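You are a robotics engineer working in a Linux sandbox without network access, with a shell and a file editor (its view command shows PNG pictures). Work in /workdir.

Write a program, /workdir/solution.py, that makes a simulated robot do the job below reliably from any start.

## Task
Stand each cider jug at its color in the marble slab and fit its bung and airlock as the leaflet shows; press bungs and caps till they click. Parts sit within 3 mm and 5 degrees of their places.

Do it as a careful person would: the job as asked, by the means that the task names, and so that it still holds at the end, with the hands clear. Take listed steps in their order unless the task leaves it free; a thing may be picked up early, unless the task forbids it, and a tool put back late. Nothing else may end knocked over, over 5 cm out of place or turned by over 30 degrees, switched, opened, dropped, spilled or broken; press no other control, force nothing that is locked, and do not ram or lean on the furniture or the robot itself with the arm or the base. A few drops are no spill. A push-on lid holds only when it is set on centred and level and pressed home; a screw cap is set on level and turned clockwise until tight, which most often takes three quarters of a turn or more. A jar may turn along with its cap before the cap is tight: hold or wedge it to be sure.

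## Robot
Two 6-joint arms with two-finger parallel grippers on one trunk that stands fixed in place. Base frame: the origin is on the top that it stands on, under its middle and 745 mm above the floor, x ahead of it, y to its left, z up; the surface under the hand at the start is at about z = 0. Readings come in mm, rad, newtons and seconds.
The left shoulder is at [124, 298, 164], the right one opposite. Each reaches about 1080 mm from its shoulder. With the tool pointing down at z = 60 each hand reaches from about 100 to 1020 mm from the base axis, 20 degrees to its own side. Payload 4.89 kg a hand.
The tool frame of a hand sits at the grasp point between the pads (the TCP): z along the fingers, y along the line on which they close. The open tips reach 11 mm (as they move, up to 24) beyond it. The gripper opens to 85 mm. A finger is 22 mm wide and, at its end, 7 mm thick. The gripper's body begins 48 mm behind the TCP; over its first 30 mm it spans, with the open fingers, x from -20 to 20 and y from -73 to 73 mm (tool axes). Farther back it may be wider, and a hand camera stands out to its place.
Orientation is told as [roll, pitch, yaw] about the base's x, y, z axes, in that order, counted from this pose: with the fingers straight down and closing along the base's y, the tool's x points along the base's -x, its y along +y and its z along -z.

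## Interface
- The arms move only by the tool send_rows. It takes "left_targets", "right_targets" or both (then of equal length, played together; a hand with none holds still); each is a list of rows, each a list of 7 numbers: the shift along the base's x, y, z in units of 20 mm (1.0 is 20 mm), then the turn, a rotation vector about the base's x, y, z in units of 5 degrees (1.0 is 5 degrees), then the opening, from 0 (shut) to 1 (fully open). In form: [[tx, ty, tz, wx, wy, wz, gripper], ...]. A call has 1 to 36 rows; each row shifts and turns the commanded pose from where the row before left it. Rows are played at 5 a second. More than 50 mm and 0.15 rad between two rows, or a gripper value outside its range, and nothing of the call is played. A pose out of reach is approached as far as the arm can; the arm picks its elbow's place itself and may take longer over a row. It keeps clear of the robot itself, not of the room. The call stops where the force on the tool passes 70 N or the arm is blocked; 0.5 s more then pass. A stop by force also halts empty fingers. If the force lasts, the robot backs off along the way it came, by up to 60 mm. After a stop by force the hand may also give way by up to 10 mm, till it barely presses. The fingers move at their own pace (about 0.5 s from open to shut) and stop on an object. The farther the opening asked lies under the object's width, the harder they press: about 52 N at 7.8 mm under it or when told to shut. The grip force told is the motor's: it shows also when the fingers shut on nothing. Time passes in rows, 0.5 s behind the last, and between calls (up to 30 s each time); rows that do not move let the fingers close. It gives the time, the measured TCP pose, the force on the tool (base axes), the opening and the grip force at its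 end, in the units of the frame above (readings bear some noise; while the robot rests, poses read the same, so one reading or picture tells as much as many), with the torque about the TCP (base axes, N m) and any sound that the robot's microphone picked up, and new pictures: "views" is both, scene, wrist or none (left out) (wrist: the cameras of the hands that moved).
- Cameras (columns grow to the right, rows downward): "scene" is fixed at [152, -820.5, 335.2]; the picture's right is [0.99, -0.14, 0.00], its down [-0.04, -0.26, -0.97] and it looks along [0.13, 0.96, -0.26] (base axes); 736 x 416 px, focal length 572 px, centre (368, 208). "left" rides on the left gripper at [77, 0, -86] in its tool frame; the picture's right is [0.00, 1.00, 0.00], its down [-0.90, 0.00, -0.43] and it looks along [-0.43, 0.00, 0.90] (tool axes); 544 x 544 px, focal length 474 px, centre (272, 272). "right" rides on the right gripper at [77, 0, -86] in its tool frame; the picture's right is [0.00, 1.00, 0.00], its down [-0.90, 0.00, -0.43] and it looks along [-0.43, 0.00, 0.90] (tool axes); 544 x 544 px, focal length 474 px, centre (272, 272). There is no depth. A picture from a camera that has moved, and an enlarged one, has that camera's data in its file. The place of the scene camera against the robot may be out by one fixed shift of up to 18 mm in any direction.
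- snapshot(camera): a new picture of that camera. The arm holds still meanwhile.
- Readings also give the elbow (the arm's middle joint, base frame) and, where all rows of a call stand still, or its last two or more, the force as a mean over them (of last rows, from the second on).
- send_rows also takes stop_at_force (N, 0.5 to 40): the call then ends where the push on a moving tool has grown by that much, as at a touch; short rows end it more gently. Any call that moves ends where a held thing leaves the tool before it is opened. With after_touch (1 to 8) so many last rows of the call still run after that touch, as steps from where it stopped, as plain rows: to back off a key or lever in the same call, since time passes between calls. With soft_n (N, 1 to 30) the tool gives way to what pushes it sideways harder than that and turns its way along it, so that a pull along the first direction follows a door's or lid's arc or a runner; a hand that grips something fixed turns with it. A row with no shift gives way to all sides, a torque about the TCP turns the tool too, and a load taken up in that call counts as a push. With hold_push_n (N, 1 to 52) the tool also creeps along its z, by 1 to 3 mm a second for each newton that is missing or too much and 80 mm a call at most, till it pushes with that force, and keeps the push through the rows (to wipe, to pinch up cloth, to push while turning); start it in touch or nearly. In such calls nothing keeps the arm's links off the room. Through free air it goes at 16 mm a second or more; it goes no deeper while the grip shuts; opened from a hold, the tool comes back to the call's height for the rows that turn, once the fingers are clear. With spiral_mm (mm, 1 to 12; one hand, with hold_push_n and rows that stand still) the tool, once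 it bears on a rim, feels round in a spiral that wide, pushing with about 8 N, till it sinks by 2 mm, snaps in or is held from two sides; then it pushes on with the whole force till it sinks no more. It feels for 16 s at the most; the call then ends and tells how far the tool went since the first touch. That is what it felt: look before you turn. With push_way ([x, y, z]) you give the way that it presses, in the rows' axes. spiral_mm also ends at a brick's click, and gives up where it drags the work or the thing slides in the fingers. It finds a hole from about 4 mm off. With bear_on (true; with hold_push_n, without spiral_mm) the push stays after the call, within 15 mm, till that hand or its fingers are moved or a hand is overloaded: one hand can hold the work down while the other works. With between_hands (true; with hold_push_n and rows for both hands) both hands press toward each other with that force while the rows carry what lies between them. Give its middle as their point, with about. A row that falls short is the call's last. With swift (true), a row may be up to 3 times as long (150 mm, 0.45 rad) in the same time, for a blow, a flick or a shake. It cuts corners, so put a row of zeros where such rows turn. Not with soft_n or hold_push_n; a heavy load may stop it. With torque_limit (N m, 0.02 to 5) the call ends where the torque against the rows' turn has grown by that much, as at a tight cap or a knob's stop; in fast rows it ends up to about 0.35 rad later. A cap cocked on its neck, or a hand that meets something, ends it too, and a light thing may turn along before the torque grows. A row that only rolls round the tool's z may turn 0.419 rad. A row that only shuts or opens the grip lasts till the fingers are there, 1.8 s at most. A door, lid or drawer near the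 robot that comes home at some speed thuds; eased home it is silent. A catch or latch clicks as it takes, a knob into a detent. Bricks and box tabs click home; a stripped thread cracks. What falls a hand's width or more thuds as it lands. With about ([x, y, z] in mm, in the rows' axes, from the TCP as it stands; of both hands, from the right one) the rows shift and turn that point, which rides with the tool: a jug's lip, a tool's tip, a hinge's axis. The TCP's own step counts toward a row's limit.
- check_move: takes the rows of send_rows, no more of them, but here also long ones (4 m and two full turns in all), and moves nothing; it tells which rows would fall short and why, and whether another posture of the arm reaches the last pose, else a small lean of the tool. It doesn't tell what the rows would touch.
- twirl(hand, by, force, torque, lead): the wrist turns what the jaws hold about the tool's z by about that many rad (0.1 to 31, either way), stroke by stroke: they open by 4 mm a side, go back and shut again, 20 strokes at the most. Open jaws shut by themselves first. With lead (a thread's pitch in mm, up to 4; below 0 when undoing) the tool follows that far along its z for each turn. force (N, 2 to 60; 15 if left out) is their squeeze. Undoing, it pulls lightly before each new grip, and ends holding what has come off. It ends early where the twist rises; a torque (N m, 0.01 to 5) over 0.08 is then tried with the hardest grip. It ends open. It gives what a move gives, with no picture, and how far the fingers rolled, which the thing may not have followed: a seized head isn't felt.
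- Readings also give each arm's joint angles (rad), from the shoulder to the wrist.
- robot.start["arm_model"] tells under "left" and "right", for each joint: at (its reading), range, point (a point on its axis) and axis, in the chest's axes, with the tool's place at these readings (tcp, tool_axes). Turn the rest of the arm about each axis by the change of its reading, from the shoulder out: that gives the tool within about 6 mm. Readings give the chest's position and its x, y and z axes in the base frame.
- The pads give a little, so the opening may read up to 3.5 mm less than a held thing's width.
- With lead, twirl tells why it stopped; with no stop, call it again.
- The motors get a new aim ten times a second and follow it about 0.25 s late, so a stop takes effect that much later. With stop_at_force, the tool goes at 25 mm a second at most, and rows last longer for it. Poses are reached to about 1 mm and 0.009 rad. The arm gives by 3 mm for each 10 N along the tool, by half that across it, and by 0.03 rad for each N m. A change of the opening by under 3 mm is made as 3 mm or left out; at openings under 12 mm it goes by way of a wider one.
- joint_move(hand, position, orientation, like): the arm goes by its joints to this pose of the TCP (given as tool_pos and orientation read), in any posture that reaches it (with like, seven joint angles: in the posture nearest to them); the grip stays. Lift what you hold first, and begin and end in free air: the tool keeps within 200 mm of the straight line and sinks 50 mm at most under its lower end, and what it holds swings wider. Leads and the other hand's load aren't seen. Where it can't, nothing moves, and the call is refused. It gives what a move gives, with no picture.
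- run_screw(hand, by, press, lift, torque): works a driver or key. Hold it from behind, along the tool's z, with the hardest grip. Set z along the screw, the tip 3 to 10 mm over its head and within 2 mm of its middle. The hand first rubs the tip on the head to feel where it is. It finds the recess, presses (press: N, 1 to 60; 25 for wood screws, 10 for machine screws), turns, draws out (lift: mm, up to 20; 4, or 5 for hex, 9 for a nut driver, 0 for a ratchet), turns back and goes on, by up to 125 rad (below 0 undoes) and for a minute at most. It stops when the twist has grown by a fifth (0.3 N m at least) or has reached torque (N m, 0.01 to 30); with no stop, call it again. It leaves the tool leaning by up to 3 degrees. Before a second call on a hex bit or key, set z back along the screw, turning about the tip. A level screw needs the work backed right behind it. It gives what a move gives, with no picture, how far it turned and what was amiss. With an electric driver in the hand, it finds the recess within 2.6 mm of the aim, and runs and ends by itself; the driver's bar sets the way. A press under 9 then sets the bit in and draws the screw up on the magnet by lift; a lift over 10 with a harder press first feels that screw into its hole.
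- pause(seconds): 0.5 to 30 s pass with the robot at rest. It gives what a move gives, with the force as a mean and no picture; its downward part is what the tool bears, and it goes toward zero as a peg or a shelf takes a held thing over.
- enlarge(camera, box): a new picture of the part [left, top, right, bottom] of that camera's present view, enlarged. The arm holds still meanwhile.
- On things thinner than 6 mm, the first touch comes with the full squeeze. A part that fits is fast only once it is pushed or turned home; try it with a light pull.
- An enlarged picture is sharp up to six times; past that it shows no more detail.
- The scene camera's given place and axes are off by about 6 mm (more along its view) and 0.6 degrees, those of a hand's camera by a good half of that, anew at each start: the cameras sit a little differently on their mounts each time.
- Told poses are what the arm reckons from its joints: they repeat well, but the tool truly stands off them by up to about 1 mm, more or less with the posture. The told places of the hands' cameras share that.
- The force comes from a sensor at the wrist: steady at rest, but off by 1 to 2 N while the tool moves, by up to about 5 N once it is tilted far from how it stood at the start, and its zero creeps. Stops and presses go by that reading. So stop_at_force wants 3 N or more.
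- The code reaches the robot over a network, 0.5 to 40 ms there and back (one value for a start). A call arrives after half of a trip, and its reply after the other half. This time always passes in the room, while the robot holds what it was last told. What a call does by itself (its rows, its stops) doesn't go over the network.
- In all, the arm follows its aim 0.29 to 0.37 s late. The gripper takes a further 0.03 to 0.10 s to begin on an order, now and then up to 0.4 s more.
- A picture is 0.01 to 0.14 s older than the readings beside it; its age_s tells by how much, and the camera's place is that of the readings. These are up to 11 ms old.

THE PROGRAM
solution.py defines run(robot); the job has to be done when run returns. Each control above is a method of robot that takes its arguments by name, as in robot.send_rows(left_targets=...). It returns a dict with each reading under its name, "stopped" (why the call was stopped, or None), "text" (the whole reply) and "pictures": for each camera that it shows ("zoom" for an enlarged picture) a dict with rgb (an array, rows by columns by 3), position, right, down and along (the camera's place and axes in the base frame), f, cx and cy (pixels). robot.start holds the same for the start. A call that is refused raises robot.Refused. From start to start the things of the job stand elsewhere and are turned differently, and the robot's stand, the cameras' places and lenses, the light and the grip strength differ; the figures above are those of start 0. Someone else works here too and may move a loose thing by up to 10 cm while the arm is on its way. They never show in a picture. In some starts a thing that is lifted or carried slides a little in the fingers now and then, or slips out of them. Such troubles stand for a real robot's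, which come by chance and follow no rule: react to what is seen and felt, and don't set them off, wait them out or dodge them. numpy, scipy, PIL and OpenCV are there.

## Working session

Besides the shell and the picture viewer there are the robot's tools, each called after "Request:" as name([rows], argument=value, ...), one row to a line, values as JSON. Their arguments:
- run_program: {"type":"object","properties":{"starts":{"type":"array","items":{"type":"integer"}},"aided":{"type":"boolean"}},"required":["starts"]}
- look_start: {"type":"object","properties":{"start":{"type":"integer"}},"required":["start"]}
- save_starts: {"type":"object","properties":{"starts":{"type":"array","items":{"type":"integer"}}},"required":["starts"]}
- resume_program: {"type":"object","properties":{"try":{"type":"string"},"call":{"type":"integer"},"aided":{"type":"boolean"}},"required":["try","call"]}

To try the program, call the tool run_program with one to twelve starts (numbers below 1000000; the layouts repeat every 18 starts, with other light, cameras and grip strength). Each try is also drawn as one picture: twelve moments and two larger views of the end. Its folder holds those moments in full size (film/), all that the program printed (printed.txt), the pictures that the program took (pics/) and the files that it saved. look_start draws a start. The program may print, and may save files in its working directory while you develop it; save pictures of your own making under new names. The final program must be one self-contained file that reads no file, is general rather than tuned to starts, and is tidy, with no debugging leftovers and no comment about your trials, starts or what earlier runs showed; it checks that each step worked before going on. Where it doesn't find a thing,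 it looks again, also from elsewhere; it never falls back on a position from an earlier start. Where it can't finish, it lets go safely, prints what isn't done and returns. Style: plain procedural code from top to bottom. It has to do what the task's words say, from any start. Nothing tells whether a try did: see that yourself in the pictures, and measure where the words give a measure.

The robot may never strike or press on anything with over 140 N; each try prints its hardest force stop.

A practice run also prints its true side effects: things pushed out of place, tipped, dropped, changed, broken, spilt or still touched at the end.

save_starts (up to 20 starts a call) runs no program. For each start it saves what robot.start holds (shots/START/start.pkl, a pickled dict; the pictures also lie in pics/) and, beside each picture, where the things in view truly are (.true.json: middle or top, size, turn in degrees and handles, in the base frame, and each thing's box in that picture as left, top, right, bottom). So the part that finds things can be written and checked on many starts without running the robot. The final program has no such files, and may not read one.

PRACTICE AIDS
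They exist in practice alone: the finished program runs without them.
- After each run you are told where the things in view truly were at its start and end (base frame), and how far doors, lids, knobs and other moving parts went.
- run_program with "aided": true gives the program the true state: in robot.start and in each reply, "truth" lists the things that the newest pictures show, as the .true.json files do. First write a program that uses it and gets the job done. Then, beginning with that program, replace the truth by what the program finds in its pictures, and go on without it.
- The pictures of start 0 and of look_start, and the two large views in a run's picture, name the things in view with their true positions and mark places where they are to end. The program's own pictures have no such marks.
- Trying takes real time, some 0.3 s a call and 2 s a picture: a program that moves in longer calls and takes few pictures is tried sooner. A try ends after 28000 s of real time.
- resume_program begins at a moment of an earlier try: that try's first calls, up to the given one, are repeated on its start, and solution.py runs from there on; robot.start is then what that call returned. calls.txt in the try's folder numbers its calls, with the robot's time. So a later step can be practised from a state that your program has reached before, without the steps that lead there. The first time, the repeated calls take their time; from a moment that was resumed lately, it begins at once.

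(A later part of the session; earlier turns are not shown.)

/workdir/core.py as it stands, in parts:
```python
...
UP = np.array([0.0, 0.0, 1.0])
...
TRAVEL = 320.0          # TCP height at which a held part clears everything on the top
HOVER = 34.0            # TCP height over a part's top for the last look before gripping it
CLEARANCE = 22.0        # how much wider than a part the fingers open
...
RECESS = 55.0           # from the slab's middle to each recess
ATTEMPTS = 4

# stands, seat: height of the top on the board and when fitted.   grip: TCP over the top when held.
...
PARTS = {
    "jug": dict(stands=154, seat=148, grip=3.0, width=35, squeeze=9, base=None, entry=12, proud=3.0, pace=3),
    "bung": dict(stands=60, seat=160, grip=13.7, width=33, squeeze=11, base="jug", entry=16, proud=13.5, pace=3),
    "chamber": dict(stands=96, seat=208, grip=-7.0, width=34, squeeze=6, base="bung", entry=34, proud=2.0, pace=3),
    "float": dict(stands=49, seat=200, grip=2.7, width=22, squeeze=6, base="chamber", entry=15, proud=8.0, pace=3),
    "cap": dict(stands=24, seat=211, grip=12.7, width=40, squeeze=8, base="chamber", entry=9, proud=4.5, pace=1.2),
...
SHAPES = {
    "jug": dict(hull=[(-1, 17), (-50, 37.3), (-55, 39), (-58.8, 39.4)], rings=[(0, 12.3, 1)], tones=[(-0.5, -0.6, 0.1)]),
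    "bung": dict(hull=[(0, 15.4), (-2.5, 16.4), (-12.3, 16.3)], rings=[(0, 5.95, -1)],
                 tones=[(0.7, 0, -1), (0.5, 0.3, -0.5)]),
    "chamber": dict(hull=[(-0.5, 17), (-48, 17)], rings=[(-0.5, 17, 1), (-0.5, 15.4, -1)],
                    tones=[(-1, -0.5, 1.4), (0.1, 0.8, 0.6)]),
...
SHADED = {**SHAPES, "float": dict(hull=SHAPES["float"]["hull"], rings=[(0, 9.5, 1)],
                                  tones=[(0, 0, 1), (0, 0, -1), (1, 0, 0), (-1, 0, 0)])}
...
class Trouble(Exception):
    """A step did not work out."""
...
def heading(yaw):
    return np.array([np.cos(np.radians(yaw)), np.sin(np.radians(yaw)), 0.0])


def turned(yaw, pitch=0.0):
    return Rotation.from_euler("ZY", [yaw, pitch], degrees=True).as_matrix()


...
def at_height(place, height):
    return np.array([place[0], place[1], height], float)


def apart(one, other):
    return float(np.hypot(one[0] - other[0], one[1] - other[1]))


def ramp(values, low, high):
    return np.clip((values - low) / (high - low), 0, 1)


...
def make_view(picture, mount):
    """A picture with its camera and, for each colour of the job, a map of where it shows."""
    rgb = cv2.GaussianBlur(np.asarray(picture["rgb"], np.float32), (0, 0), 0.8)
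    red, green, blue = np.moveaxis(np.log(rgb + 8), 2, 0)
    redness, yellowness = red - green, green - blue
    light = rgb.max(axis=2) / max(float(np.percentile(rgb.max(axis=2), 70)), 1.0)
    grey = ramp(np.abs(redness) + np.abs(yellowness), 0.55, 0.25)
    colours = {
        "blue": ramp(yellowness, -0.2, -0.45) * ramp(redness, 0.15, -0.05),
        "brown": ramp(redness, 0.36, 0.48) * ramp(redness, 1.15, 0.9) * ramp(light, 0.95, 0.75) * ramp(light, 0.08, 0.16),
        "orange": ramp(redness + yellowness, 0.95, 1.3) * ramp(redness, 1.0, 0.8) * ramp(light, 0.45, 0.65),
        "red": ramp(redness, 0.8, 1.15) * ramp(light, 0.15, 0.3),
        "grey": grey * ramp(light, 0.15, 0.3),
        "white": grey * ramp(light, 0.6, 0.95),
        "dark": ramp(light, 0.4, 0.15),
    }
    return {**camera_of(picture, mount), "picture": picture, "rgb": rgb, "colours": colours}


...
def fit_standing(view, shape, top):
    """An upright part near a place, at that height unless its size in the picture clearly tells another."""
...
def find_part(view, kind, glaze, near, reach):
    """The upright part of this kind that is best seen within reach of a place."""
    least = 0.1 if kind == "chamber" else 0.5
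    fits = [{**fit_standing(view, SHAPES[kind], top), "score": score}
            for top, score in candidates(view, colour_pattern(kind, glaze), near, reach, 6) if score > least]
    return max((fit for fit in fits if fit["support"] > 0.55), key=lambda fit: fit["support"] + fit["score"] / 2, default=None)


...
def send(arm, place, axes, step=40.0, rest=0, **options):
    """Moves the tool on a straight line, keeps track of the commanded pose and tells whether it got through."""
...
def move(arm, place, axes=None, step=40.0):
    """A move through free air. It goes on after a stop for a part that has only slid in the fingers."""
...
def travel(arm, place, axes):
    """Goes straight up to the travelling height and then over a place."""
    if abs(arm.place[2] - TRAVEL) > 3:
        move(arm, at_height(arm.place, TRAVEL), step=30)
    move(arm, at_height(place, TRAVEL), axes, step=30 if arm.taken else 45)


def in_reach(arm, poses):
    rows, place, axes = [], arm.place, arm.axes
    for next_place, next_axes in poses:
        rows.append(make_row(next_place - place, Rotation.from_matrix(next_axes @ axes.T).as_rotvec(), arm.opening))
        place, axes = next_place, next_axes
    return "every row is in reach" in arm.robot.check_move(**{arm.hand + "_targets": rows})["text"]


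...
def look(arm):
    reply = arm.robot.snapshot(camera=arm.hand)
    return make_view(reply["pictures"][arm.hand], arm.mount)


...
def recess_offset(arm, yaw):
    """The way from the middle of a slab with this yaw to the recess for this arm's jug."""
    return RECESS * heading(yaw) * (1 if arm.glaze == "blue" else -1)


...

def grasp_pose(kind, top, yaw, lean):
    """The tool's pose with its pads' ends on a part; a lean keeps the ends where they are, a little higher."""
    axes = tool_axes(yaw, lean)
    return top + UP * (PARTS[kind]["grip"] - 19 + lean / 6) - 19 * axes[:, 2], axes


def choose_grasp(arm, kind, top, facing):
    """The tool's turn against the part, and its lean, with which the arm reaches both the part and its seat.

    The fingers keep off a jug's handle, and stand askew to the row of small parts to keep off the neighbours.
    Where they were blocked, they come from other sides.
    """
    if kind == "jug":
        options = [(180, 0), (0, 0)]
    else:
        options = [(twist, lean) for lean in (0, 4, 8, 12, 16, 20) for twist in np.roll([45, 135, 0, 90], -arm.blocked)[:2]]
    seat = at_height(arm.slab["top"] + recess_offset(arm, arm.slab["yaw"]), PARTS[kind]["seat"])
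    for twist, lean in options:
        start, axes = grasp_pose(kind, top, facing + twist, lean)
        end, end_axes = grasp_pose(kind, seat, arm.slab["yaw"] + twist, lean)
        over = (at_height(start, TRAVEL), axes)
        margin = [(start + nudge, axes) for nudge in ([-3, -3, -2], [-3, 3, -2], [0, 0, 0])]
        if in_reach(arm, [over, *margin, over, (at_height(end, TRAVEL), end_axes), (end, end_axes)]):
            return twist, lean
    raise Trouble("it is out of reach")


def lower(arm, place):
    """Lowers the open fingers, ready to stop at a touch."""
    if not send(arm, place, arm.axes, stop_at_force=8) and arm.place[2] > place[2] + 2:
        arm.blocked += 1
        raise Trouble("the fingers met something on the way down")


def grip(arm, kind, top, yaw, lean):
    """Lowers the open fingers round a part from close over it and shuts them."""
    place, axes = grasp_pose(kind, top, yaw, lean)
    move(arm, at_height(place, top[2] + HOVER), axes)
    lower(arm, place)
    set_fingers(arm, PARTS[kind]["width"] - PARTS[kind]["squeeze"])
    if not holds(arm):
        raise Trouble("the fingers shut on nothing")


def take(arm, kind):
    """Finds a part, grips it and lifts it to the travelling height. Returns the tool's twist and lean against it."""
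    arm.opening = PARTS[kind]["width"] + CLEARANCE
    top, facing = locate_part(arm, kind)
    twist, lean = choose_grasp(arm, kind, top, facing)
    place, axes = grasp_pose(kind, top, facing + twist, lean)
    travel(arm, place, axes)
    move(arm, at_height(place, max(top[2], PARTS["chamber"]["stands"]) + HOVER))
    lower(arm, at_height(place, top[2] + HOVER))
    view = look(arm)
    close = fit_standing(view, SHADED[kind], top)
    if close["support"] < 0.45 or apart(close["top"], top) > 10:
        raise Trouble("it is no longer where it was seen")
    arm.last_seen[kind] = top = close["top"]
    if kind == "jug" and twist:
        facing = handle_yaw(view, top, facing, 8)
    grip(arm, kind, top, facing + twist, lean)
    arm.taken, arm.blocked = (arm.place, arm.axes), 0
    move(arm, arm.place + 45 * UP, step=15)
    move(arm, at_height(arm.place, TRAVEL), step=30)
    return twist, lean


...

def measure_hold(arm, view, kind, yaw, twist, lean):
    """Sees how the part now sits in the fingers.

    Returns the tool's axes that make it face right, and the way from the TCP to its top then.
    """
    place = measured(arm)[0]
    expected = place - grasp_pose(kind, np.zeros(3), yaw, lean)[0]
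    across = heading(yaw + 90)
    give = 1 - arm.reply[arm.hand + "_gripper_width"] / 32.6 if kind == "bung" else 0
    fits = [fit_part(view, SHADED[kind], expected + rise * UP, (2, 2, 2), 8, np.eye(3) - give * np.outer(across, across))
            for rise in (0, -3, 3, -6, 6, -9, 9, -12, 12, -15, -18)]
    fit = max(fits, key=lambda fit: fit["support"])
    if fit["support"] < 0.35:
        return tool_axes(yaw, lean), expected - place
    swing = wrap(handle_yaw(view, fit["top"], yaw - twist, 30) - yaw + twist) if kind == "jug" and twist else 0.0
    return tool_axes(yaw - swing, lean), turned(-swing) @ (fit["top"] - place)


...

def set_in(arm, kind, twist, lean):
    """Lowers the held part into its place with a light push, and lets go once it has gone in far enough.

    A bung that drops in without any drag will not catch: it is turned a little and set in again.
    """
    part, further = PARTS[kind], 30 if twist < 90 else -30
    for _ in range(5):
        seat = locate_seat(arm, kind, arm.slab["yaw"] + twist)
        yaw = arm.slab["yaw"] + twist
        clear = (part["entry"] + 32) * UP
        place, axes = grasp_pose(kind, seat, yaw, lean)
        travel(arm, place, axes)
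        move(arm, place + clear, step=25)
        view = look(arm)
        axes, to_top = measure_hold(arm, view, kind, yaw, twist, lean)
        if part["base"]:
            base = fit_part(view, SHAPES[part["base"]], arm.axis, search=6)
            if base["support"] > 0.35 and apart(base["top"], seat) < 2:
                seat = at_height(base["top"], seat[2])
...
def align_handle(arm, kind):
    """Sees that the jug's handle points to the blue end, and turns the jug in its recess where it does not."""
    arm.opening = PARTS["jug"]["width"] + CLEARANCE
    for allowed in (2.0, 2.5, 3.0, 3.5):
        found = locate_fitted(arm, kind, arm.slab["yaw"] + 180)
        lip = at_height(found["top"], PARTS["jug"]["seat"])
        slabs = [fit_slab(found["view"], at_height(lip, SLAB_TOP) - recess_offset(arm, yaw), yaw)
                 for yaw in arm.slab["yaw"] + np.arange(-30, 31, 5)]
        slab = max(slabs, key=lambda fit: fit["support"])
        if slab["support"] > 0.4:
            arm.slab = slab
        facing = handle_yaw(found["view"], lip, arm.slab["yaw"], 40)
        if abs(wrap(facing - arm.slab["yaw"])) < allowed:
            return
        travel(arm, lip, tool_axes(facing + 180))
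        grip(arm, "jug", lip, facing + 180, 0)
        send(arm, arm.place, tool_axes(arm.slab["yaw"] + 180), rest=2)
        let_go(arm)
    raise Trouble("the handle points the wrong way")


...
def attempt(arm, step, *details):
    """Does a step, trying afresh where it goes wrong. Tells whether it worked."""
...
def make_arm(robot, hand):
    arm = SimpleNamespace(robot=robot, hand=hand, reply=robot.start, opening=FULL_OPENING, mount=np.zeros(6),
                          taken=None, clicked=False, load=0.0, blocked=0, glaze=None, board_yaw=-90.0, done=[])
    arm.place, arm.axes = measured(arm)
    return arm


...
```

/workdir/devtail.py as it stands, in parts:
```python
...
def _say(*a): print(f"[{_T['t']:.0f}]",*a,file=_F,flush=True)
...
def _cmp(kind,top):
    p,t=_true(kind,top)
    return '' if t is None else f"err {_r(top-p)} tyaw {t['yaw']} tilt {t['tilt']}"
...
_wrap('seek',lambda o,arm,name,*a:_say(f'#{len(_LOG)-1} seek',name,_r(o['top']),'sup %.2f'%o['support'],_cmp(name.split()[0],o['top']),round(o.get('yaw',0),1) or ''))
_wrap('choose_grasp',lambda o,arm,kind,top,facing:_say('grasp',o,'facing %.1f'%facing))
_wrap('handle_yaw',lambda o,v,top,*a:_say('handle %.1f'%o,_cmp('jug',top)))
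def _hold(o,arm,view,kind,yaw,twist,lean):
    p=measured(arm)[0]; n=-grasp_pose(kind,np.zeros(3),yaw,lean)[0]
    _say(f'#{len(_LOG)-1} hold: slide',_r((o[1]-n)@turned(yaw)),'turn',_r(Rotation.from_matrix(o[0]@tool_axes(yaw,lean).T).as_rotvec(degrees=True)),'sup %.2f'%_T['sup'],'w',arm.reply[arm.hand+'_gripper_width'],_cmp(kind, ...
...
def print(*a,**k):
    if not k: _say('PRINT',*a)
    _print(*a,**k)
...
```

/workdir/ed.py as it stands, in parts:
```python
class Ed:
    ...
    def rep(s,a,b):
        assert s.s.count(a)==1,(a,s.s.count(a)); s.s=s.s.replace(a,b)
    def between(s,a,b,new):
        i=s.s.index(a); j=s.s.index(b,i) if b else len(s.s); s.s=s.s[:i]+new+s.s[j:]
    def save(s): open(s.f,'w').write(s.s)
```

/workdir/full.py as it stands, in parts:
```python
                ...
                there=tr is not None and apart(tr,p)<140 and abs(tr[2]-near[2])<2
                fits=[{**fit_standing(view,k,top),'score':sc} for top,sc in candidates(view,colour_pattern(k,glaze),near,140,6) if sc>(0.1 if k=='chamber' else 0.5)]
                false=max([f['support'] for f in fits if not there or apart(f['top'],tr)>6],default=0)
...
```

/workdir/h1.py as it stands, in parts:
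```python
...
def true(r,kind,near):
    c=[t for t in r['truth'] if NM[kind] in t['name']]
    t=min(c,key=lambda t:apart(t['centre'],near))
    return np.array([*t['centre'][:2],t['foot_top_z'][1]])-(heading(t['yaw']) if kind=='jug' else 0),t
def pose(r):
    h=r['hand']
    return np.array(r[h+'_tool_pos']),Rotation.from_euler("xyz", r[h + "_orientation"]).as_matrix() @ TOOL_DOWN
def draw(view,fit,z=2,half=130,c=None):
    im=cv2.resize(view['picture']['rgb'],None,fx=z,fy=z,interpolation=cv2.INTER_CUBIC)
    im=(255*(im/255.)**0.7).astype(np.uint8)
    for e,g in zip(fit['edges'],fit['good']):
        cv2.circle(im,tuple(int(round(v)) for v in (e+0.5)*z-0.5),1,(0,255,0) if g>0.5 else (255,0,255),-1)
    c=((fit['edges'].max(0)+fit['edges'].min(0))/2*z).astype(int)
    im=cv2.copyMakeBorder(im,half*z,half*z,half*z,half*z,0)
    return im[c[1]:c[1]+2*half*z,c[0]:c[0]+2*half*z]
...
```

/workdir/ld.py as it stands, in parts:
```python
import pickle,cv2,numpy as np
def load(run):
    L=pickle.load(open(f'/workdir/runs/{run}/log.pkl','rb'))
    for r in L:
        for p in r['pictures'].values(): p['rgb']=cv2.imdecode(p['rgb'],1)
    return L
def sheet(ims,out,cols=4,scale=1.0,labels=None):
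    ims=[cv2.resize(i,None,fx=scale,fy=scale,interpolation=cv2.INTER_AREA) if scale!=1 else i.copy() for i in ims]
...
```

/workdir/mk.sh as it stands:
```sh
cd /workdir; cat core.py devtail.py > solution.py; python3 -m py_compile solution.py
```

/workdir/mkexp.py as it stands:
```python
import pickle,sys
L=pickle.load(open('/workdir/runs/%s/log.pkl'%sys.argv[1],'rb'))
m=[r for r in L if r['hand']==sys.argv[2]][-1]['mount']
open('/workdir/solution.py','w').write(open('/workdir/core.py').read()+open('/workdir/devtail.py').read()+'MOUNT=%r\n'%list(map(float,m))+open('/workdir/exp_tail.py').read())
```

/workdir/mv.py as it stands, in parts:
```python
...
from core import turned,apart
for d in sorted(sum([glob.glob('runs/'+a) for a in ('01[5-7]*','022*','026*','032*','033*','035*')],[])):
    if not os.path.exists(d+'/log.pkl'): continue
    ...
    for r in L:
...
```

View /tmp/s.png

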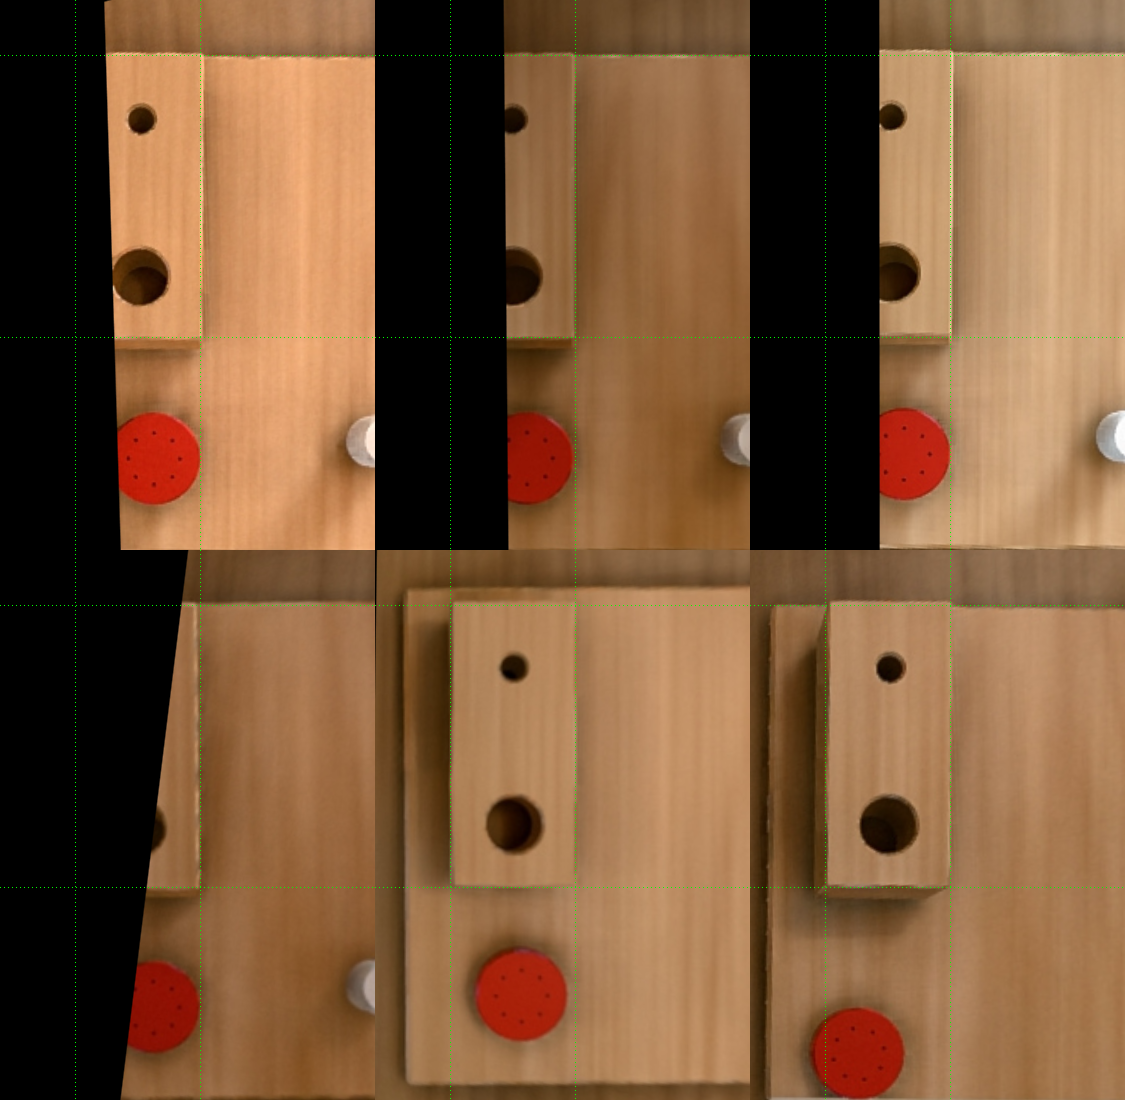

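```bash
cd /workdir; cp core.py core_035.py; cat > /tmp/e.py <<'E'
import sys; sys.path.insert(0,'/workdir')
from ed import Ed
e=Ed()
e.rep('''ATTEMPTS = 4
''','''BLOCK = (56.5, 25.0)    # half the length and width of the block in which a bung and a chamber stand
ATTEMPTS = 6
''')
e.rep('''"red": ramp(redness, 0.8, 1.15) * ramp(light, 0.15, 0.3),''','''"red": ramp(redness, 0.55, 0.78) * ramp(light, 0.4, 0.7),''')
e.rep('least = 0.1 if kind == "chamber" else 0.5','least = 0.1 if kind == "chamber" else 0.35')
e.between('def choose_grasp(','def lower(','''def meets_block(arm, kind, top, yaw):
    """Tells whether the open fingers round a float or cap would come down on the block of its board."""
    inside = (PARTS[kind]["width"] + CLEARANCE) / 2
    fingers = [(x, side * y, 0) for x in (-11, 0, 11) for y in (inside, inside + 12) for side in (-1, 1)]
    block = (arm.last_seen["bung"] + arm.last_seen["chamber"]) / 2
    spots = (top + fingers @ turned(yaw).T - block) @ turned(arm.board_yaw)
    return kind in ("float", "cap") and (np.abs(spots[:, :2]) < np.add(BLOCK, 2.5)).all(axis=1).any()


def choose_grasp(arm, kind, top, facing):
    """The tool's turn against the part, its lean and its way aside, with which the arm reaches the part and its seat.

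    The fingers keep off a jug's handle, and stand askew to the row of small parts to keep off the neighbours.
    Beside the block, or where they were blocked before, they come from other sides.
    """
    if kind == "jug":
        options = [(180, 0, 0), (0, 0, 0)]
    else:
        ways = [(twist, aside) for aside in (0, -4, 4) for twist in np.roll([45, 135, 0, 90], -arm.blocked)]
        free = [(twist, aside) for twist, aside in ways
                if not meets_block(arm, kind, top + aside * heading(facing + twist), facing + twist)]
        options = [(twist, lean, aside) for lean in (0, 4, 8, 12, 16, 20) for twist, aside in (free or ways)[:2]]
    seat = at_height(arm.slab["top"] + recess_offset(arm, arm.slab["yaw"]), PARTS[kind]["seat"])
    for twist, lean, aside in options:
        start, axes = grasp_pose(kind, top, facing + twist, lean, aside)
        end, end_axes = grasp_pose(kind, seat, arm.slab["yaw"] + twist, lean, aside)
        over = (at_height(start, TRAVEL), axes)
        margin = [(start + nudge, axes) for nudge in ([-3, -3, -2], [-3, 3, -2], [0, 0, 0])]
        if in_reach(arm, [over, *margin, over, (at_height(end, TRAVEL), end_axes), (end, end_axes)]):
            return twist, lean, aside
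    raise Trouble("it is out of reach")


''')
e.rep('''def grasp_pose(kind, top, yaw, lean):''','''def grasp_pose(kind, top, yaw, lean, aside):''')
e.rep('''return top + UP * (PARTS[kind]["grip"] - 19 + lean / 6) - 19 * axes[:, 2], axes''','''return top + aside * heading(yaw) + UP * (PARTS[kind]["grip"] - 19 + lean / 6) - 19 * axes[:, 2], axes''')
e.rep('''def grip(arm, kind, top, yaw, lean):''','''def grip(arm, kind, top, yaw, lean=0, aside=0):''')
e.rep('''    place, axes = grasp_pose(kind, top, yaw, lean)
    move(arm, at_height(place, top[2] + HOVER), axes)''','''    place, axes = grasp_pose(kind, top, yaw, lean, aside)
    move(arm, at_height(place, top[2] + HOVER), axes)''')
e.rep('''Returns the tool's twist and lean against it."""''','''Returns the grasp that was chosen."""''')
e.rep('''    twist, lean = choose_grasp(arm, kind, top, facing)
    place, axes = grasp_pose(kind, top, facing + twist, lean)''','''    twist, lean, aside = choose_grasp(arm, kind, top, facing)
    place, axes = grasp_pose(kind, top, facing + twist, lean, aside)''')
e.rep('grip(arm, kind, top, facing + twist, lean)','grip(arm, kind, top, facing + twist, lean, aside)')
e.rep('''    return twist, lean


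def let_go''','''    return twist, lean, aside


def let_go''')
e.rep('def measure_hold(arm, view, kind, yaw, twist, lean):','def measure_hold(arm, view, kind, yaw, twist, lean, aside):')
e.rep('grasp_pose(kind, np.zeros(3), yaw, lean)[0]','grasp_pose(kind, np.zeros(3), yaw, lean, aside)[0]')
e.rep('def set_in(arm, kind, twist, lean):','def set_in(arm, kind, twist, lean, aside):')
e.rep('place, axes = grasp_pose(kind, seat, yaw, lean)','place, axes = grasp_pose(kind, seat, yaw, lean, aside)')
e.rep('measure_hold(arm, view, kind, yaw, twist, lean)\n','measure_hold(arm, view, kind, yaw, twist, lean, aside)\n')
e.rep('grip(arm, "jug", lip, facing + 180, 0)','grip(arm, "jug", lip, facing + 180)')
e.save()
e=Ed('devtail.py')
e.rep('def _hold(o,arm,view,kind,yaw,twist,lean):','def _hold(o,arm,view,kind,yaw,twist,lean,aside):')
e.rep('np.zeros(3),yaw,lean)[0]','np.zeros(3),yaw,lean,aside)[0]')
e.rep("_say('grasp',o,","_say('grasp',[int(x) for x in o],")
e.save()
e=Ed('full.py')
e.rep("fit_standing(view,k,top)","fit_standing(view,SHAPES[k],top)")
e.rep("else 0.5)]","else 0.35)]")
e.save()
E
python3 /tmp/e.py; ./mk.sh; awk 'length>130' core.py; cat exp_tail.py; cat mkexp.py; time python3 full.py part '026*' '032*' '035*'
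```

```text
_si=set_in
def set_in(arm,kind,twist,lean):
    if kind=='bung': twist+= 40 if arm.hand=='left' else 65
    if kind=='jug': twist+= 0.001
    return _si(arm,kind,twist,lean)
_mh=measure_hold
def measure_hold(arm,view,kind,*a):
    axes,to_top=_mh(arm,view,kind,*a)
    if kind=='jug': axes=turned(12 if arm.hand=='left' else -20)@axes
    return axes,to_top
import pickle,sys
L=pickle.load(open('/workdir/runs/%s/log.pkl'%sys.argv[1],'rb'))
m=[r for r in L if r['hand']==sys.argv[2]][-1]['mount']
open('/workdir/solution.py','w').write(open('/workdir/core.py').read()+open('/workdir/devtail.py').read()+'MOUNT=%r\n'%list(map(float,m))+open('/workdir/exp_tail.py').read())
bung          n=128 ok=128 sup min 0.61 false max [('start20', 36, np.float64(0.11)), ('start46', 36, np.float64(0.09)), ('start20', 30, np.float64(0.09))] bad []
cap           n=135 ok=135 sup min 0.68 false max [('start18', 64, 0), ('start18', 65, 0), ('start18', 69, 0)] bad []
chamber       n=64 ok=64 sup min 0.73 false max [('start24', 45, np.float64(0.31)), ('start41', 47, np.float64(0.31)), ('start50', 42, np.float64(0.3))] bad []
float         n=133 ok=133 sup min 0.79 false max [('start24', 51, np.float64(0.43)), ('start21', 53, np.float64(0.41)), ('start33', 59, np.float64(0.41))] bad []
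jug           n=190 ok=190 sup min 0.65 false max [('start47', 7, np.float64(0.26)), ('start38', 16, np.float64(0.16)), ('start43', 16, np.float64(0.16))] bad []
none bung     n=541 ok=541 sup min 1.00 false max [('start44', 14, np.float64(0.22)), ('start26', 24, np.float64(0.19)), ('start23', 24, np.float64(0.19))] bad []
none cap      n=534 ok=534 sup min 1.00 false max [('start24', 15, np.float64(0.97)), ('start26', 68, np.float64(0.97)), ('start29', 8, np.float64(0.97))] bad []
none chamber  n=605 ok=605 sup min 1.00 false max [('start25', 7, np.float64(0.57)), ('start46', 7, np.float64(0.52)), ('start48', 7, np.float64(0.52))] bad []
none float    n=536 ok=536 sup min 1.00 false max [('start22', 16, np.float64(0.56)), ('start41', 8, np.float64(0.53)), ('start47', 8, np.float64(0.53))] bad []
none jug      n=479 ok=479 sup min 1.00 false max [('start39', 56, np.float64(0.19)), ('start35', 82, np.float64(0.18)), ('start49', 63, np.float64(0.17))] bad []
real	5m5.146s
user	8m47.276s
sys	0m0.354s
```

```bash
cd /workdir; cat > /tmp/c.py <<'E'
import sys; sys.path.insert(0,'/workdir')
from h1 import *
for run,i in (('026_start24',15),('032_start26',68),('032_start29',8)):
    L=load(run); r=L[i]; p,ax=pose(r); view=make_view(r['pictures'][r['hand']],[x for x in L if x['hand']==r['hand']][-1]['mount'])
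    f=find_part(view,'cap','blue',at_height(p,24),140); tr,t=true(r,'cap',p); print(run,(f['top']-tr).round(1),round(apart(tr,p)))
E
python3 /tmp/c.py
```

```text
026_start24 [ -1.4  -5.5 -15.6] 148
032_start26 [-0.4 -0.4 -0. ] 144
032_start29 [ -0.9  -5.2 -15.2] 147
```

Request:
run_program(starts=[37,49,39,41], aided=true)

```text
start 37: the program ran to its end; ended at 480 s after 407 calls; force stops 0; side effects: none; picture: runs/036_start37/film.png
truly, at the start (base frame, mm): marble jug slab middle [328.0, 62.0, 9.0], turned -65.0 degrees; brown stoneware jug middle [370.0, -196.0, 83.0], turned -55.0 degrees; airlock chamber middle [270.0, -172.0, 55.0], turned -90.0 degrees; airlock float middle [370.0, -300.0, 31.0], turned -90.0 degrees; blue stoneware jug middle [374.0, 387.0, 83.0], turned -57.0 degrees; airlock chamber middle [274.0, 414.0, 55.0], turned -92.0 degrees; airlock float middle [370.0, 282.0, 31.0], turned -92.0 degrees; rubber bung middle [270.0, -235.0, 46.0], turned -90.0 degrees; airlock cap middle [275.0, -308.0, 18.0], turned -90.0 degrees; rubber bung middle [272.0, 351.0, 46.0], turned -92.0 degrees; airlock cap middle [274.0, 278.0, 18.0], turned -92.0 degrees; airlock leaflet middle [591.0, 9.0, 133.0], turned -99.0 degrees; blue jug board middle [327.0, 344.0, 24.0], turned -92.0 degrees; brown jug board middle [325.0, -240.0, 24.0], turned -90.0 degrees
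truly, at the end (base frame, mm): marble jug slab middle [328.0, 62.0, 9.0], turned -65.0 degrees; brown stoneware jug middle [305.0, 111.0, 77.0], turned -64.0 degrees; airlock chamber middle [305.0, 112.0, 167.0], turned -65.0 degrees; airlock float middle [305.0, 112.0, 182.0], turned -66.0 degrees; blue stoneware jug middle [351.0, 11.0, 77.0], turned -65.0 degrees; airlock chamber middle [350.0, 11.0, 167.0], turned -65.0 degrees; airlock float middle [350.0, 11.0, 182.0], turned -65.0 degrees; rubber bung middle [305.0, 112.0, 146.0], turned -63.0 degrees; airlock cap middle [305.0, 112.0, 205.0], turned -66.0 degrees; rubber bung middle [350.0, 11.0, 146.0], turned -65.0 degrees; airlock cap middle [350.0, 11.0, 205.0], turned -66.0 degrees; small green t-shirt middle [317.0, -526.0, 32.0], its own corners (two of the hem, then the upper outer ends) [[241.0, -531.0, 2.0], [311.0, -523.0, 1.0], [370.0, -620.0, 1.0], [264.0, -456.0, 1.0]], the middle of its top edge [409.0, -552.0, 2.0], 20% lying open; blue jug board middle [327.0, 344.0, 24.0], turned -92.0 degrees; brown jug board middle [325.0, -240.0, 24.0], turned -90.0 degrees
Both jugs stand in the slab with bungs and airlocks fitted.

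start 49: the program ran to its end; ended at 483 s after 396 calls; force stops 0; side effects: none; picture: runs/036_start49/film.png
truly, at the start (base frame, mm): marble jug slab middle [305.0, 110.0, 9.0], turned -83.0 degrees; brown stoneware jug middle [351.0, -135.0, 83.0], turned -48.0 degrees; airlock chamber middle [248.0, -125.0, 55.0], turned -83.0 degrees; airlock float middle [364.0, -239.0, 31.0], turned -83.0 degrees; blue stoneware jug middle [364.0, 468.0, 83.0], turned -55.0 degrees; airlock chamber middle [264.0, 493.0, 55.0], turned -90.0 degrees; airlock float middle [363.0, 364.0, 31.0], turned -90.0 degrees; rubber bung middle [256.0, -187.0, 46.0], turned -83.0 degrees; airlock cap middle [271.0, -259.0, 18.0], turned -83.0 degrees; rubber bung middle [263.0, 430.0, 46.0], turned -90.0 degrees; airlock cap middle [268.0, 357.0, 18.0], turned -90.0 degrees; airlock leaflet middle [616.0, 140.0, 133.0], turned -92.0 degrees; brown jug board middle [312.0, -185.0, 24.0], turned -83.0 degrees
truly, at the end (base frame, mm): marble jug slab middle [305.0, 110.0, 9.0], turned -83.0 degrees; brown stoneware jug middle [299.0, 164.0, 77.0], turned -83.0 degrees; airlock chamber middle [299.0, 165.0, 167.0], turned -83.0 degrees; airlock float middle [299.0, 165.0, 182.0], turned -83.0 degrees; blue stoneware jug middle [312.0, 55.0, 77.0], turned -82.0 degrees; airlock chamber middle [312.0, 55.0, 167.0], turned -83.0 degrees; airlock float middle [313.0, 55.0, 182.0], turned -83.0 degrees; rubber bung middle [299.0, 165.0, 146.0], turned -83.0 degrees; airlock cap middle [299.0, 165.0, 205.0], turned -83.0 degrees; rubber bung middle [312.0, 55.0, 146.0], turned -83.0 degrees; airlock cap middle [312.0, 55.0, 205.0], turned -83.0 degrees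; small green t-shirt middle [317.0, -476.0, 32.0], its own corners (two of the hem, then the upper outer ends) [[241.0, -481.0, 2.0], [311.0, -473.0, 1.0], [370.0, -570.0, 1.0], [264.0, -406.0, 1.0]], the middle of its top edge [409.0, -502.0, 2.0], 20% lying open; blue jug board middle [318.0, 424.0, 24.0], turned -90.0 degrees
Both jugs stand in the slab with bungs and airlocks fitted.

start 39: the program ran to its end; ended at 469 s after 398 calls; force stops 0; side effects: none; picture: runs/036_start39/film.png
truly, at the start (base frame, mm): marble jug slab middle [315.0, 88.0, 9.0], turned -79.0 degrees; brown stoneware jug middle [366.0, -191.0, 83.0], turned -51.0 degrees; airlock chamber middle [264.0, -174.0, 55.0], turned -86.0 degrees; airlock float middle [373.0, -296.0, 31.0], turned -86.0 degrees; blue stoneware jug middle [367.0, 418.0, 83.0], turned -52.0 degrees; airlock chamber middle [265.0, 437.0, 55.0], turned -87.0 degrees; airlock float middle [371.0, 314.0, 31.0], turned -87.0 degrees; rubber bung middle [269.0, -237.0, 46.0], turned -86.0 degrees; airlock cap middle [278.0, -310.0, 18.0], turned -86.0 degrees; rubber bung middle [268.0, 374.0, 46.0], turned -87.0 degrees; airlock cap middle [277.0, 301.0, 18.0], turned -87.0 degrees; airlock leaflet middle [586.0, 59.0, 133.0], turned -101.0 degrees; blue jug board middle [324.0, 372.0, 24.0], turned -87.0 degrees; brown jug board middle [324.0, -239.0, 24.0], turned -86.0 degrees
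truly, at the end (base frame, mm): marble jug slab middle [315.0, 88.0, 9.0], turned -79.0 degrees; brown stoneware jug middle [304.0, 141.0, 77.0], turned -79.0 degrees; airlock chamber middle [304.0, 142.0, 167.0], turned -79.0 degrees; airlock float middle [303.0, 142.0, 182.0], turned -80.0 degrees; blue stoneware jug middle [325.0, 33.0, 77.0], turned -79.0 degrees; airlock chamber middle [325.0, 33.0, 167.0], turned -78.0 degrees; airlock float middle [326.0, 33.0, 182.0], turned -82.0 degrees; rubber bung middle [304.0, 142.0, 146.0], turned -79.0 degrees; airlock cap middle [304.0, 142.0, 205.0], turned -79.0 degrees; rubber bung middle [325.0, 33.0, 146.0], turned -79.0 degrees; airlock cap middle [325.0, 33.0, 205.0], turned -78.0 degrees; small green t-shirt middle [317.0, -526.0, 32.0], its own corners (two of the hem, then the upper outer ends) [[241.0, -531.0, 2.0], [311.0, -523.0, 1.0], [370.0, -620.0, 1.0], [264.0, -456.0, 1.0]], the middle of its top edge [409.0, -552.0, 2.0], 20% lying open; blue jug board middle [324.0, 372.0, 24.0], turned -87.0 degrees; brown jug board middle [324.0, -239.0, 24.0], turned -86.0 degrees
left arm, place part float - it is no longer where it was seen
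Both jugs stand in the slab with bungs and airlocks fitted.

start 41: the program ran to its end; ended at 482 s after 394 calls; force stops 0; side effects: none; picture: runs/036_start41/film.png
truly, at the start (base frame, mm): marble jug slab middle [269.0, 123.0, 9.0], turned -83.0 degrees; brown stoneware jug middle [370.0, -146.0, 83.0], turned -55.0 degrees; airlock chamber middle [270.0, -122.0, 55.0], turned -90.0 degrees; airlock float middle [370.0, -250.0, 31.0], turned -90.0 degrees; blue stoneware jug middle [379.0, 441.0, 83.0], turned -63.0 degrees; airlock chamber middle [283.0, 479.0, 55.0], turned -98.0 degrees; airlock float middle [363.0, 338.0, 31.0], turned -98.0 degrees; rubber bung middle [270.0, -185.0, 46.0], turned -90.0 degrees; airlock cap middle [275.0, -258.0, 18.0], turned -90.0 degrees; rubber bung middle [274.0, 417.0, 46.0], turned -98.0 degrees; airlock cap middle [268.0, 344.0, 18.0], turned -98.0 degrees; airlock leaflet middle [606.0, 112.0, 133.0], turned -86.0 degrees; blue jug board middle [328.0, 404.0, 24.0], turned -98.0 degrees; brown jug board middle [325.0, -190.0, 24.0], turned -90.0 degrees
truly, at the end (base frame, mm): marble jug slab middle [269.0, 123.0, 9.0], turned -83.0 degrees; brown stoneware jug middle [261.0, 177.0, 77.0], turned -83.0 degrees; airlock chamber middle [262.0, 178.0, 167.0], turned -83.0 degrees; airlock float middle [263.0, 178.0, 182.0], turned -80.0 degrees; blue stoneware jug middle [274.0, 67.0, 77.0], turned -83.0 degrees; airlock chamber middle [275.0, 67.0, 167.0], turned -83.0 degrees; airlock float middle [274.0, 67.0, 182.0], turned -84.0 degrees; rubber bung middle [261.0, 178.0, 146.0], turned -84.0 degrees; airlock cap middle [262.0, 178.0, 205.0], turned -85.0 degrees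; rubber bung middle [274.0, 67.0, 146.0], turned -83.0 degrees; airlock cap middle [275.0, 67.0, 205.0], turned -83.0 degrees; small green t-shirt middle [317.0, -476.0, 32.0], its own corners (two of the hem, then the upper outer ends) [[241.0, -481.0, 2.0], [311.0, -473.0, 1.0], [370.0, -570.0, 1.0], [264.0, -406.0, 1.0]], the middle of its top edge [409.0, -502.0, 2.0], 20% lying open; blue jug board middle [328.0, 404.0, 24.0], turned -98.0 degrees
Both jugs stand in the slab with bungs and airlocks fitted.
```

```bash
cd /workdir; cat rep.py; grep -h -E "grasp \[(0|90)|PRINT" runs/036*/out.txt; sed -i "s/('01\[5-7\]\*','022\*','026\*','032\*','033\*','035\*')/__import__('sys').argv[1:]/; /^print(boards/d; /^print({t/d" mv.py; python3 mv.py '036*'; grep -n -E "=====|PRINT" runs/035_start37/out.txt | tail -9;  grep -n -E "=====|PRINT" runs/035_start49/out.txt | tail -9; ls runs/035_start37
```

```text
import sys,glob,re
for d in sorted(sum([glob.glob('runs/'+a+'*') for a in sys.argv[1:]],[])):
    T=open(d+'/out.txt').read().split('\n'); print('##',d[5:]); ctx=''
    for l in T:
        if '=====' in l: ctx=' '.join(l.split()[2:4])
        m=re.search(r'sup ([\d.]+)',l); odd=False
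        if m and float(m.group(1))<(0.5 if 'slab yaw' not in l else 0.55): odd=True
        m=re.search(r'slide \[(.*?)\] turn \[(.*?)\]',l)
        if m and (max(abs(float(x)) for x in m.group(1).split(','))>2.5 or abs(float(m.group(2).split(',')[2]))>2): odd=True
        m=re.search(r'err \[(.*?)\]',l)
        if m and max(abs(float(x)) for x in m.group(1).split(','))>2.6 and 'seek slab' not in l: odd=True
        m=re.search(r'tilt (\d+)',l)
        if m and int(m.group(1))>1: odd=True
        if 'PRINT' in l and 'Both' not in l or 'WITHDRAW' in l or '!!' in l and not l.endswith("['heard: snap']"): odd=True
        if odd: print(ctx,l[:170])
    print('  peak',[max(eval(m)) for m in re.findall(r'press (\[.*?\])','\n'.join(T))],'handles',len(re.findall(r"\] handle",'\n'.join(T))))
[480] PRINT Both jugs stand in the slab with bungs and airlocks fitted.
[298] PRINT left arm, place part float - it is no longer where it was seen
[469] PRINT Both jugs stand in the slab with bungs and airlocks fitted.
[482] PRINT Both jugs stand in the slab with bungs and airlocks fitted.
[483] PRINT Both jugs stand in the slab with bungs and airlocks fitted.
036_start39 51 float take airlock float moved 99 rel [37. 38.] dz 0 yaw -2.0
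77:[266] ===== right chamber call 230
87:[301] ===== left float call 258
91:[310] PRINT left arm, place part float - it is no longer where it was seen
96:[324] PRINT left arm, place part float - the fingers met something on the way down
101:[337] PRINT left arm, place part float - the fingers met something on the way down
106:[352] PRINT left arm, place part float - the fingers met something on the way down
107:[358] ===== right float call 307
117:[392] ===== right cap call 338
128:[444] PRINT Not done: blue float, blue cap
77:[273] ===== right chamber call 229
87:[309] ===== left float call 257
91:[317] PRINT left arm, place part float - it is no longer where it was seen
96:[332] PRINT left arm, place part float - the fingers met something on the way down
101:[346] PRINT left arm, place part float - the fingers met something on the way down
106:[361] PRINT left arm, place part float - the fingers met something on the way down
107:[367] ===== right float call 306
117:[402] ===== right cap call 337
128:[456] PRINT Not done: blue float, blue cap
calls.txt
film
film.png
log.pkl
out.txt
pics
printed.txt
solution.py
```

```bash
cd /workdir; sed -n 255,275p runs/035_start37/calls.txt | cut -c1-110; cat > mkexp2.py <<'E'
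# experiment build: state of one arm rebuilt from a run's log (truth), then exp_tail.py's run
import pickle,sys,numpy as np
from h1 import true
L=pickle.load(open('/workdir/runs/%s/log.pkl'%sys.argv[1],'rb')); h=sys.argv[2]
R=[r for r in L if r['hand']==h]; m=R[-1]['mount']
seen={}
for r in R:
    k=r['tag'].split(' ')[0]
    if r['tag'].endswith(' take') and k not in seen:
        seen[k]=true(r,k,np.array(r[h+'_tool_pos']))[0].tolist(); by=true(r,k,np.array(r[h+'_tool_pos']))[1]['yaw'] if k=='chamber' else locals().get('by')
s,t=true(R[0],'slab',[300,80])
S=dict(mount=list(map(float,m)),seen=seen,by=by,slab=s.tolist(),yaw=t['yaw'],hand=h)
open('/workdir/solution.py','w').write(open('/workdir/core.py').read()+open('/workdir/devtail.py').read()+'S=%r\n'%S+'''
def _arm(robot):
    arm=make_arm(robot,S['hand']); arm.mount=np.array(S['mount']); arm.glaze='blue' if S['hand']=='left' else 'brown'
    arm.slab={'top':np.array(S['slab']),'yaw':S['yaw']}; arm.board_yaw=S['by']
    arm.last_seen={k:at_height(S['seen']['jug']-np.array([55,45,0]),p['stands']) for k,p in PARTS.items()}
    arm.last_seen.update({k:np.array(v) for k,v in S['seen'].items()})
    arm.axis=arm.slab['top']+recess_offset(arm,S['yaw']); arm.opening=arm.reply[arm.hand+'_gripper_width']
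    return arm
'''+open('/workdir/'+sys.argv[3]).read())
print(S)
E
cat > x1.py <<'E'
def _put(arm,kind,rel):
    _T['kind']=kind
    cg=choose_grasp
    globals()['choose_grasp']=lambda *a:(90,0,0)
    take(arm,kind); globals()['choose_grasp']=cg
    block=(arm.last_seen['bung']+arm.last_seen['chamber'])/2
    top=at_height(block+np.array([*rel,0])@turned(arm.board_yaw).T,PARTS[kind]['stands'])
    place,axes=grasp_pose(kind,top,arm.board_yaw+90,0,0)
    travel(arm,place+6*heading(arm.board_yaw+90),axes); move(arm,place+6*heading(arm.board_yaw+90)+2*UP,step=15)
    send(arm,place+2*UP,axes,step=1,stop_at_force=3); send(arm,at_height(arm.place,place[2]),axes,step=1,stop_at_force=4); let_go(arm)
    look(arm); _say('PUT',kind,_cmp(kind,top))
def _run(robot):
    arm=_arm(robot)
    _put(arm,'float',(10,36))
    attempt(arm,place_part,'float')
    _put(arm,'cap',(20,45))
    attempt(arm,place_part,'cap') and attempt(arm,press_home,'cap'); attempt(arm,park)
E
python3 mkexp2.py 035_start37 left x1.py
```

```text
255 296.2 s send_rows
256 297.1 s send_rows
257 297.1 s snapshot
258 300.6 s send_rows
259 300.6 s check_move
260 302.1 s send_rows
261 302.1 s snapshot
262 302.2 s check_move
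263 303.4 s send_rows
264 303.4 s snapshot
265 303.5 s check_move
266 305.3 s send_rows
267 307.0 s send_rows
268 309.5 s send_rows
269 309.5 s snapshot
270 312.2 s send_rows
271 312.2 s check_move
272 314.1 s send_rows
273 314.1 s snapshot
274 314.3 s check_move
275 315.3 s send_rows
{'mount': [-0.5752373572825673, 1.7452609822682925, -6.259989440430111, -0.005582460079880884, 0.004552464642600744, 0.002035616189040576], 'seen': {'jug': [373.45536096498495, 387.8386705679454, 154.0], 'bung': [272.0, 351.0, 60.0], 'chamber': [275.0, 414.0, 96.0], 'float': [313.0, 334.0, 49.0]}, 'by': -92.0, 'slab': [328.0, 62.0, 18.0], 'yaw': -65.0, 'hand': 'left'}
```

Request:
resume_program(try="035_start37", call=270, aided=true)

```text
start 37: the program ran to its end; ended at 450 s after 110 calls; force stops 0; side effects: none; picture: runs/037_start37/film.png
truly, at the start (base frame, mm): marble jug slab middle [328.0, 62.0, 9.0], turned -65.0 degrees; brown stoneware jug middle [370.0, -196.0, 83.0], turned -55.0 degrees; airlock chamber middle [270.0, -172.0, 55.0], turned -90.0 degrees; airlock float middle [370.0, -300.0, 31.0], turned -90.0 degrees; blue stoneware jug middle [374.0, 387.0, 83.0], turned -57.0 degrees; airlock chamber middle [274.0, 414.0, 55.0], turned -92.0 degrees; airlock float middle [370.0, 282.0, 31.0], turned -92.0 degrees; rubber bung middle [270.0, -235.0, 46.0], turned -90.0 degrees; airlock cap middle [275.0, -308.0, 18.0], turned -90.0 degrees; rubber bung middle [272.0, 351.0, 46.0], turned -92.0 degrees; airlock cap middle [274.0, 278.0, 18.0], turned -92.0 degrees; airlock leaflet middle [591.0, 9.0, 133.0], turned -99.0 degrees; blue jug board middle [327.0, 344.0, 24.0], turned -92.0 degrees; brown jug board middle [325.0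, -240.0, 24.0], turned -90.0 degrees
truly, at the end (base frame, mm): marble jug slab middle [328.0, 62.0, 9.0], turned -65.0 degrees; brown stoneware jug middle [305.0, 110.0, 77.0], turned -65.0 degrees; airlock chamber middle [305.0, 111.0, 167.0], turned -65.0 degrees; airlock float middle [370.0, -300.0, 31.0], turned -90.0 degrees; blue stoneware jug middle [351.0, 11.0, 77.0], turned -65.0 degrees; airlock chamber middle [351.0, 12.0, 167.0], turned -66.0 degrees; airlock float middle [351.0, 11.0, 182.0], turned -65.0 degrees; rubber bung middle [305.0, 111.0, 146.0], turned -65.0 degrees; airlock cap middle [275.0, -308.0, 18.0], turned -90.0 degrees; rubber bung middle [351.0, 12.0, 146.0], turned -65.0 degrees; airlock cap middle [351.0, 12.0, 205.0], turned -65.0 degrees; small green t-shirt middle [317.0, -526.0, 32.0], its own corners (two of the hem, then the upper outer ends) [[241.0, -531.0, 2.0], [311.0, -523.0, 1.0], [370.0, -620.0, 1.0], [264.0, -456.0, 1.0]], the middle of its top edge [409.0, -552.0, 2.0], 20% lying open; blue jug board middle [326.0, 344.0, 24.0], turned -92.0 degrees; brown jug board middle [325.0, -240.0, 24.0], turned -90.0 degrees
```

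```bash
cd /workdir; cat runs/037_start37/out.txt
```

```text
[314] #0 seek float [313.3, 333.2, 49.0] sup 0.80 err [0.3, -0.8, 0.0] tyaw -90.0 tilt 0 
[319] #1 close [0.3, 0.1, 0.0] sup 0.56 err [0.6, -0.7, 0.0] tyaw -90.0 tilt 0
[334]   guard 3 through off [0.6, -0.2, -0.3] F [1.4, 0.4, 1.0]
[336]   guard 4 stopped off [0.5, -0.3, 0.4] F [0.1, 0.1, 1.0]
[338] PUT float err [0.1, 0.2, 0.0] tyaw -90.0 tilt 0
[338] ===== left float call 19
[342] #4 seek float [309.4, 370.3, 49.0] sup 0.60 err [0.4, -0.7, 0.0] tyaw -90.0 tilt 0 
[342] grasp [90, 0, 4] facing -92.0
[347] #5 close [-0.1, 0.1, -0.0] sup 0.57 err [0.3, -0.6, 0.0] tyaw -90.0 tilt 0
[358] #6 seek chamber in the slab [351.4, 11.1, 208.0] sup 0.87 err [0.4, -0.9, 0.0] tyaw -66.0 tilt 0 
[360] #7 hold: slide [-0.5, -1.0, 0.2] turn [0.0, 0.0, 0.0] sup 0.80 w 22.0 err [0.3, -0.4, -0.4] tyaw -63.0 tilt 0
[360]   base [-0.1, 0.4, 0.0] s 0.68
[364]   guard 6 through off [0.1, 0.0, -0.2] F [-1.1, 0.2, 0.0]
[370] #8 seek float in the slab [351.9, 11.0, 200.0] sup 0.80 err [0.9, -1.0, 0.0] tyaw -65.0 tilt 0 
[370] #8 close [0.0, -0.0, 0.0] sup 0.80 err [0.9, -1.1, 0.0] tyaw -65.0 tilt 0
[373] #10 seek cap [275.0, 277.0, 24.0] sup 1.00 err [1.0, -1.0, -0.0] tyaw -92.0 tilt 0 
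[379] #11 close [-0.7, 0.2, 0.0] sup 0.90 err [0.3, -0.8, 0.0] tyaw -92.0 tilt 0
[394]   guard 3 through off [0.4, -0.7, 0.4] F [-0.9, -0.1, 0.7]
[396]   guard 4 through off [0.3, -0.7, 0.3] F [-1.1, 0.4, 0.8]
[398] PUT cap err [-0.2, 0.9, 0.0] tyaw -92.0 tilt 0
[398] ===== left cap call 72
[403] #14 seek cap [319.0, 359.7, 24.0] sup 0.77 err [1.0, -0.3, 0.0] tyaw -92.0 tilt 0 
[403] grasp [90, 0, 0] facing -92.0
[409] #15 close [-0.7, -0.2, 0.0] sup 0.52 err [0.3, -0.5, 0.1] tyaw -92.0 tilt 0
[420] #16 seek chamber in the slab [351.2, 11.2, 208.0] sup 0.85 err [0.2, -0.8, -0.0] tyaw -66.0 tilt 0 
[422] #17 hold: slide [0.2, -1.0, -0.3] turn [0.0, 0.0, 0.0] sup 0.84 w 39.6 err [0.7, -0.6, -0.7] tyaw -65.0 tilt 0
[422]   base [0.3, -0.1, 0.0] s 0.51
[428]   guard 6 stopped off [0.5, 0.1, 5.0] F [-0.5, -0.1, 0.9]
[441]   guard 5 stopped off [0.3, 0.2, 6.1] F [-0.9, 0.9, 1.1]
[445]    !! ['heard: snap']
[445]   press [5, 12, 17, 22, 24] z 234.1 True
```

```bash
cd /workdir; cat > /tmp/c.py <<'E'
import sys; sys.path.insert(0,'/workdir')
from h1 import *
L=load('037_start37'); ims=[]
for i,k,S in ((0,'float',SHAPES),(1,'float',SHADED),(4,'float',SHAPES),(5,'float',SHADED),(14,'cap',SHAPES),(15,'cap',SHADED)):
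    r=L[i]; p,ax=pose(r); view=make_view(r['pictures'][r['hand']],r['mount']); tr,t=true(r,k,p)
    f=fit_standing(view,S[k],tr); print(i,f['support']); ims.append(draw(view,f,*((4,50) if S is SHAPES else (2,100))))
sheet(ims,'/tmp/s.png',3)
E
python3 /tmp/c.py
```

```text
0 0.8236718594216572
1 0.5593760178423045
4 0.6212148576166242
5 0.5674110504951404
14 0.7666666666666667
15 0.5333333333333333
```

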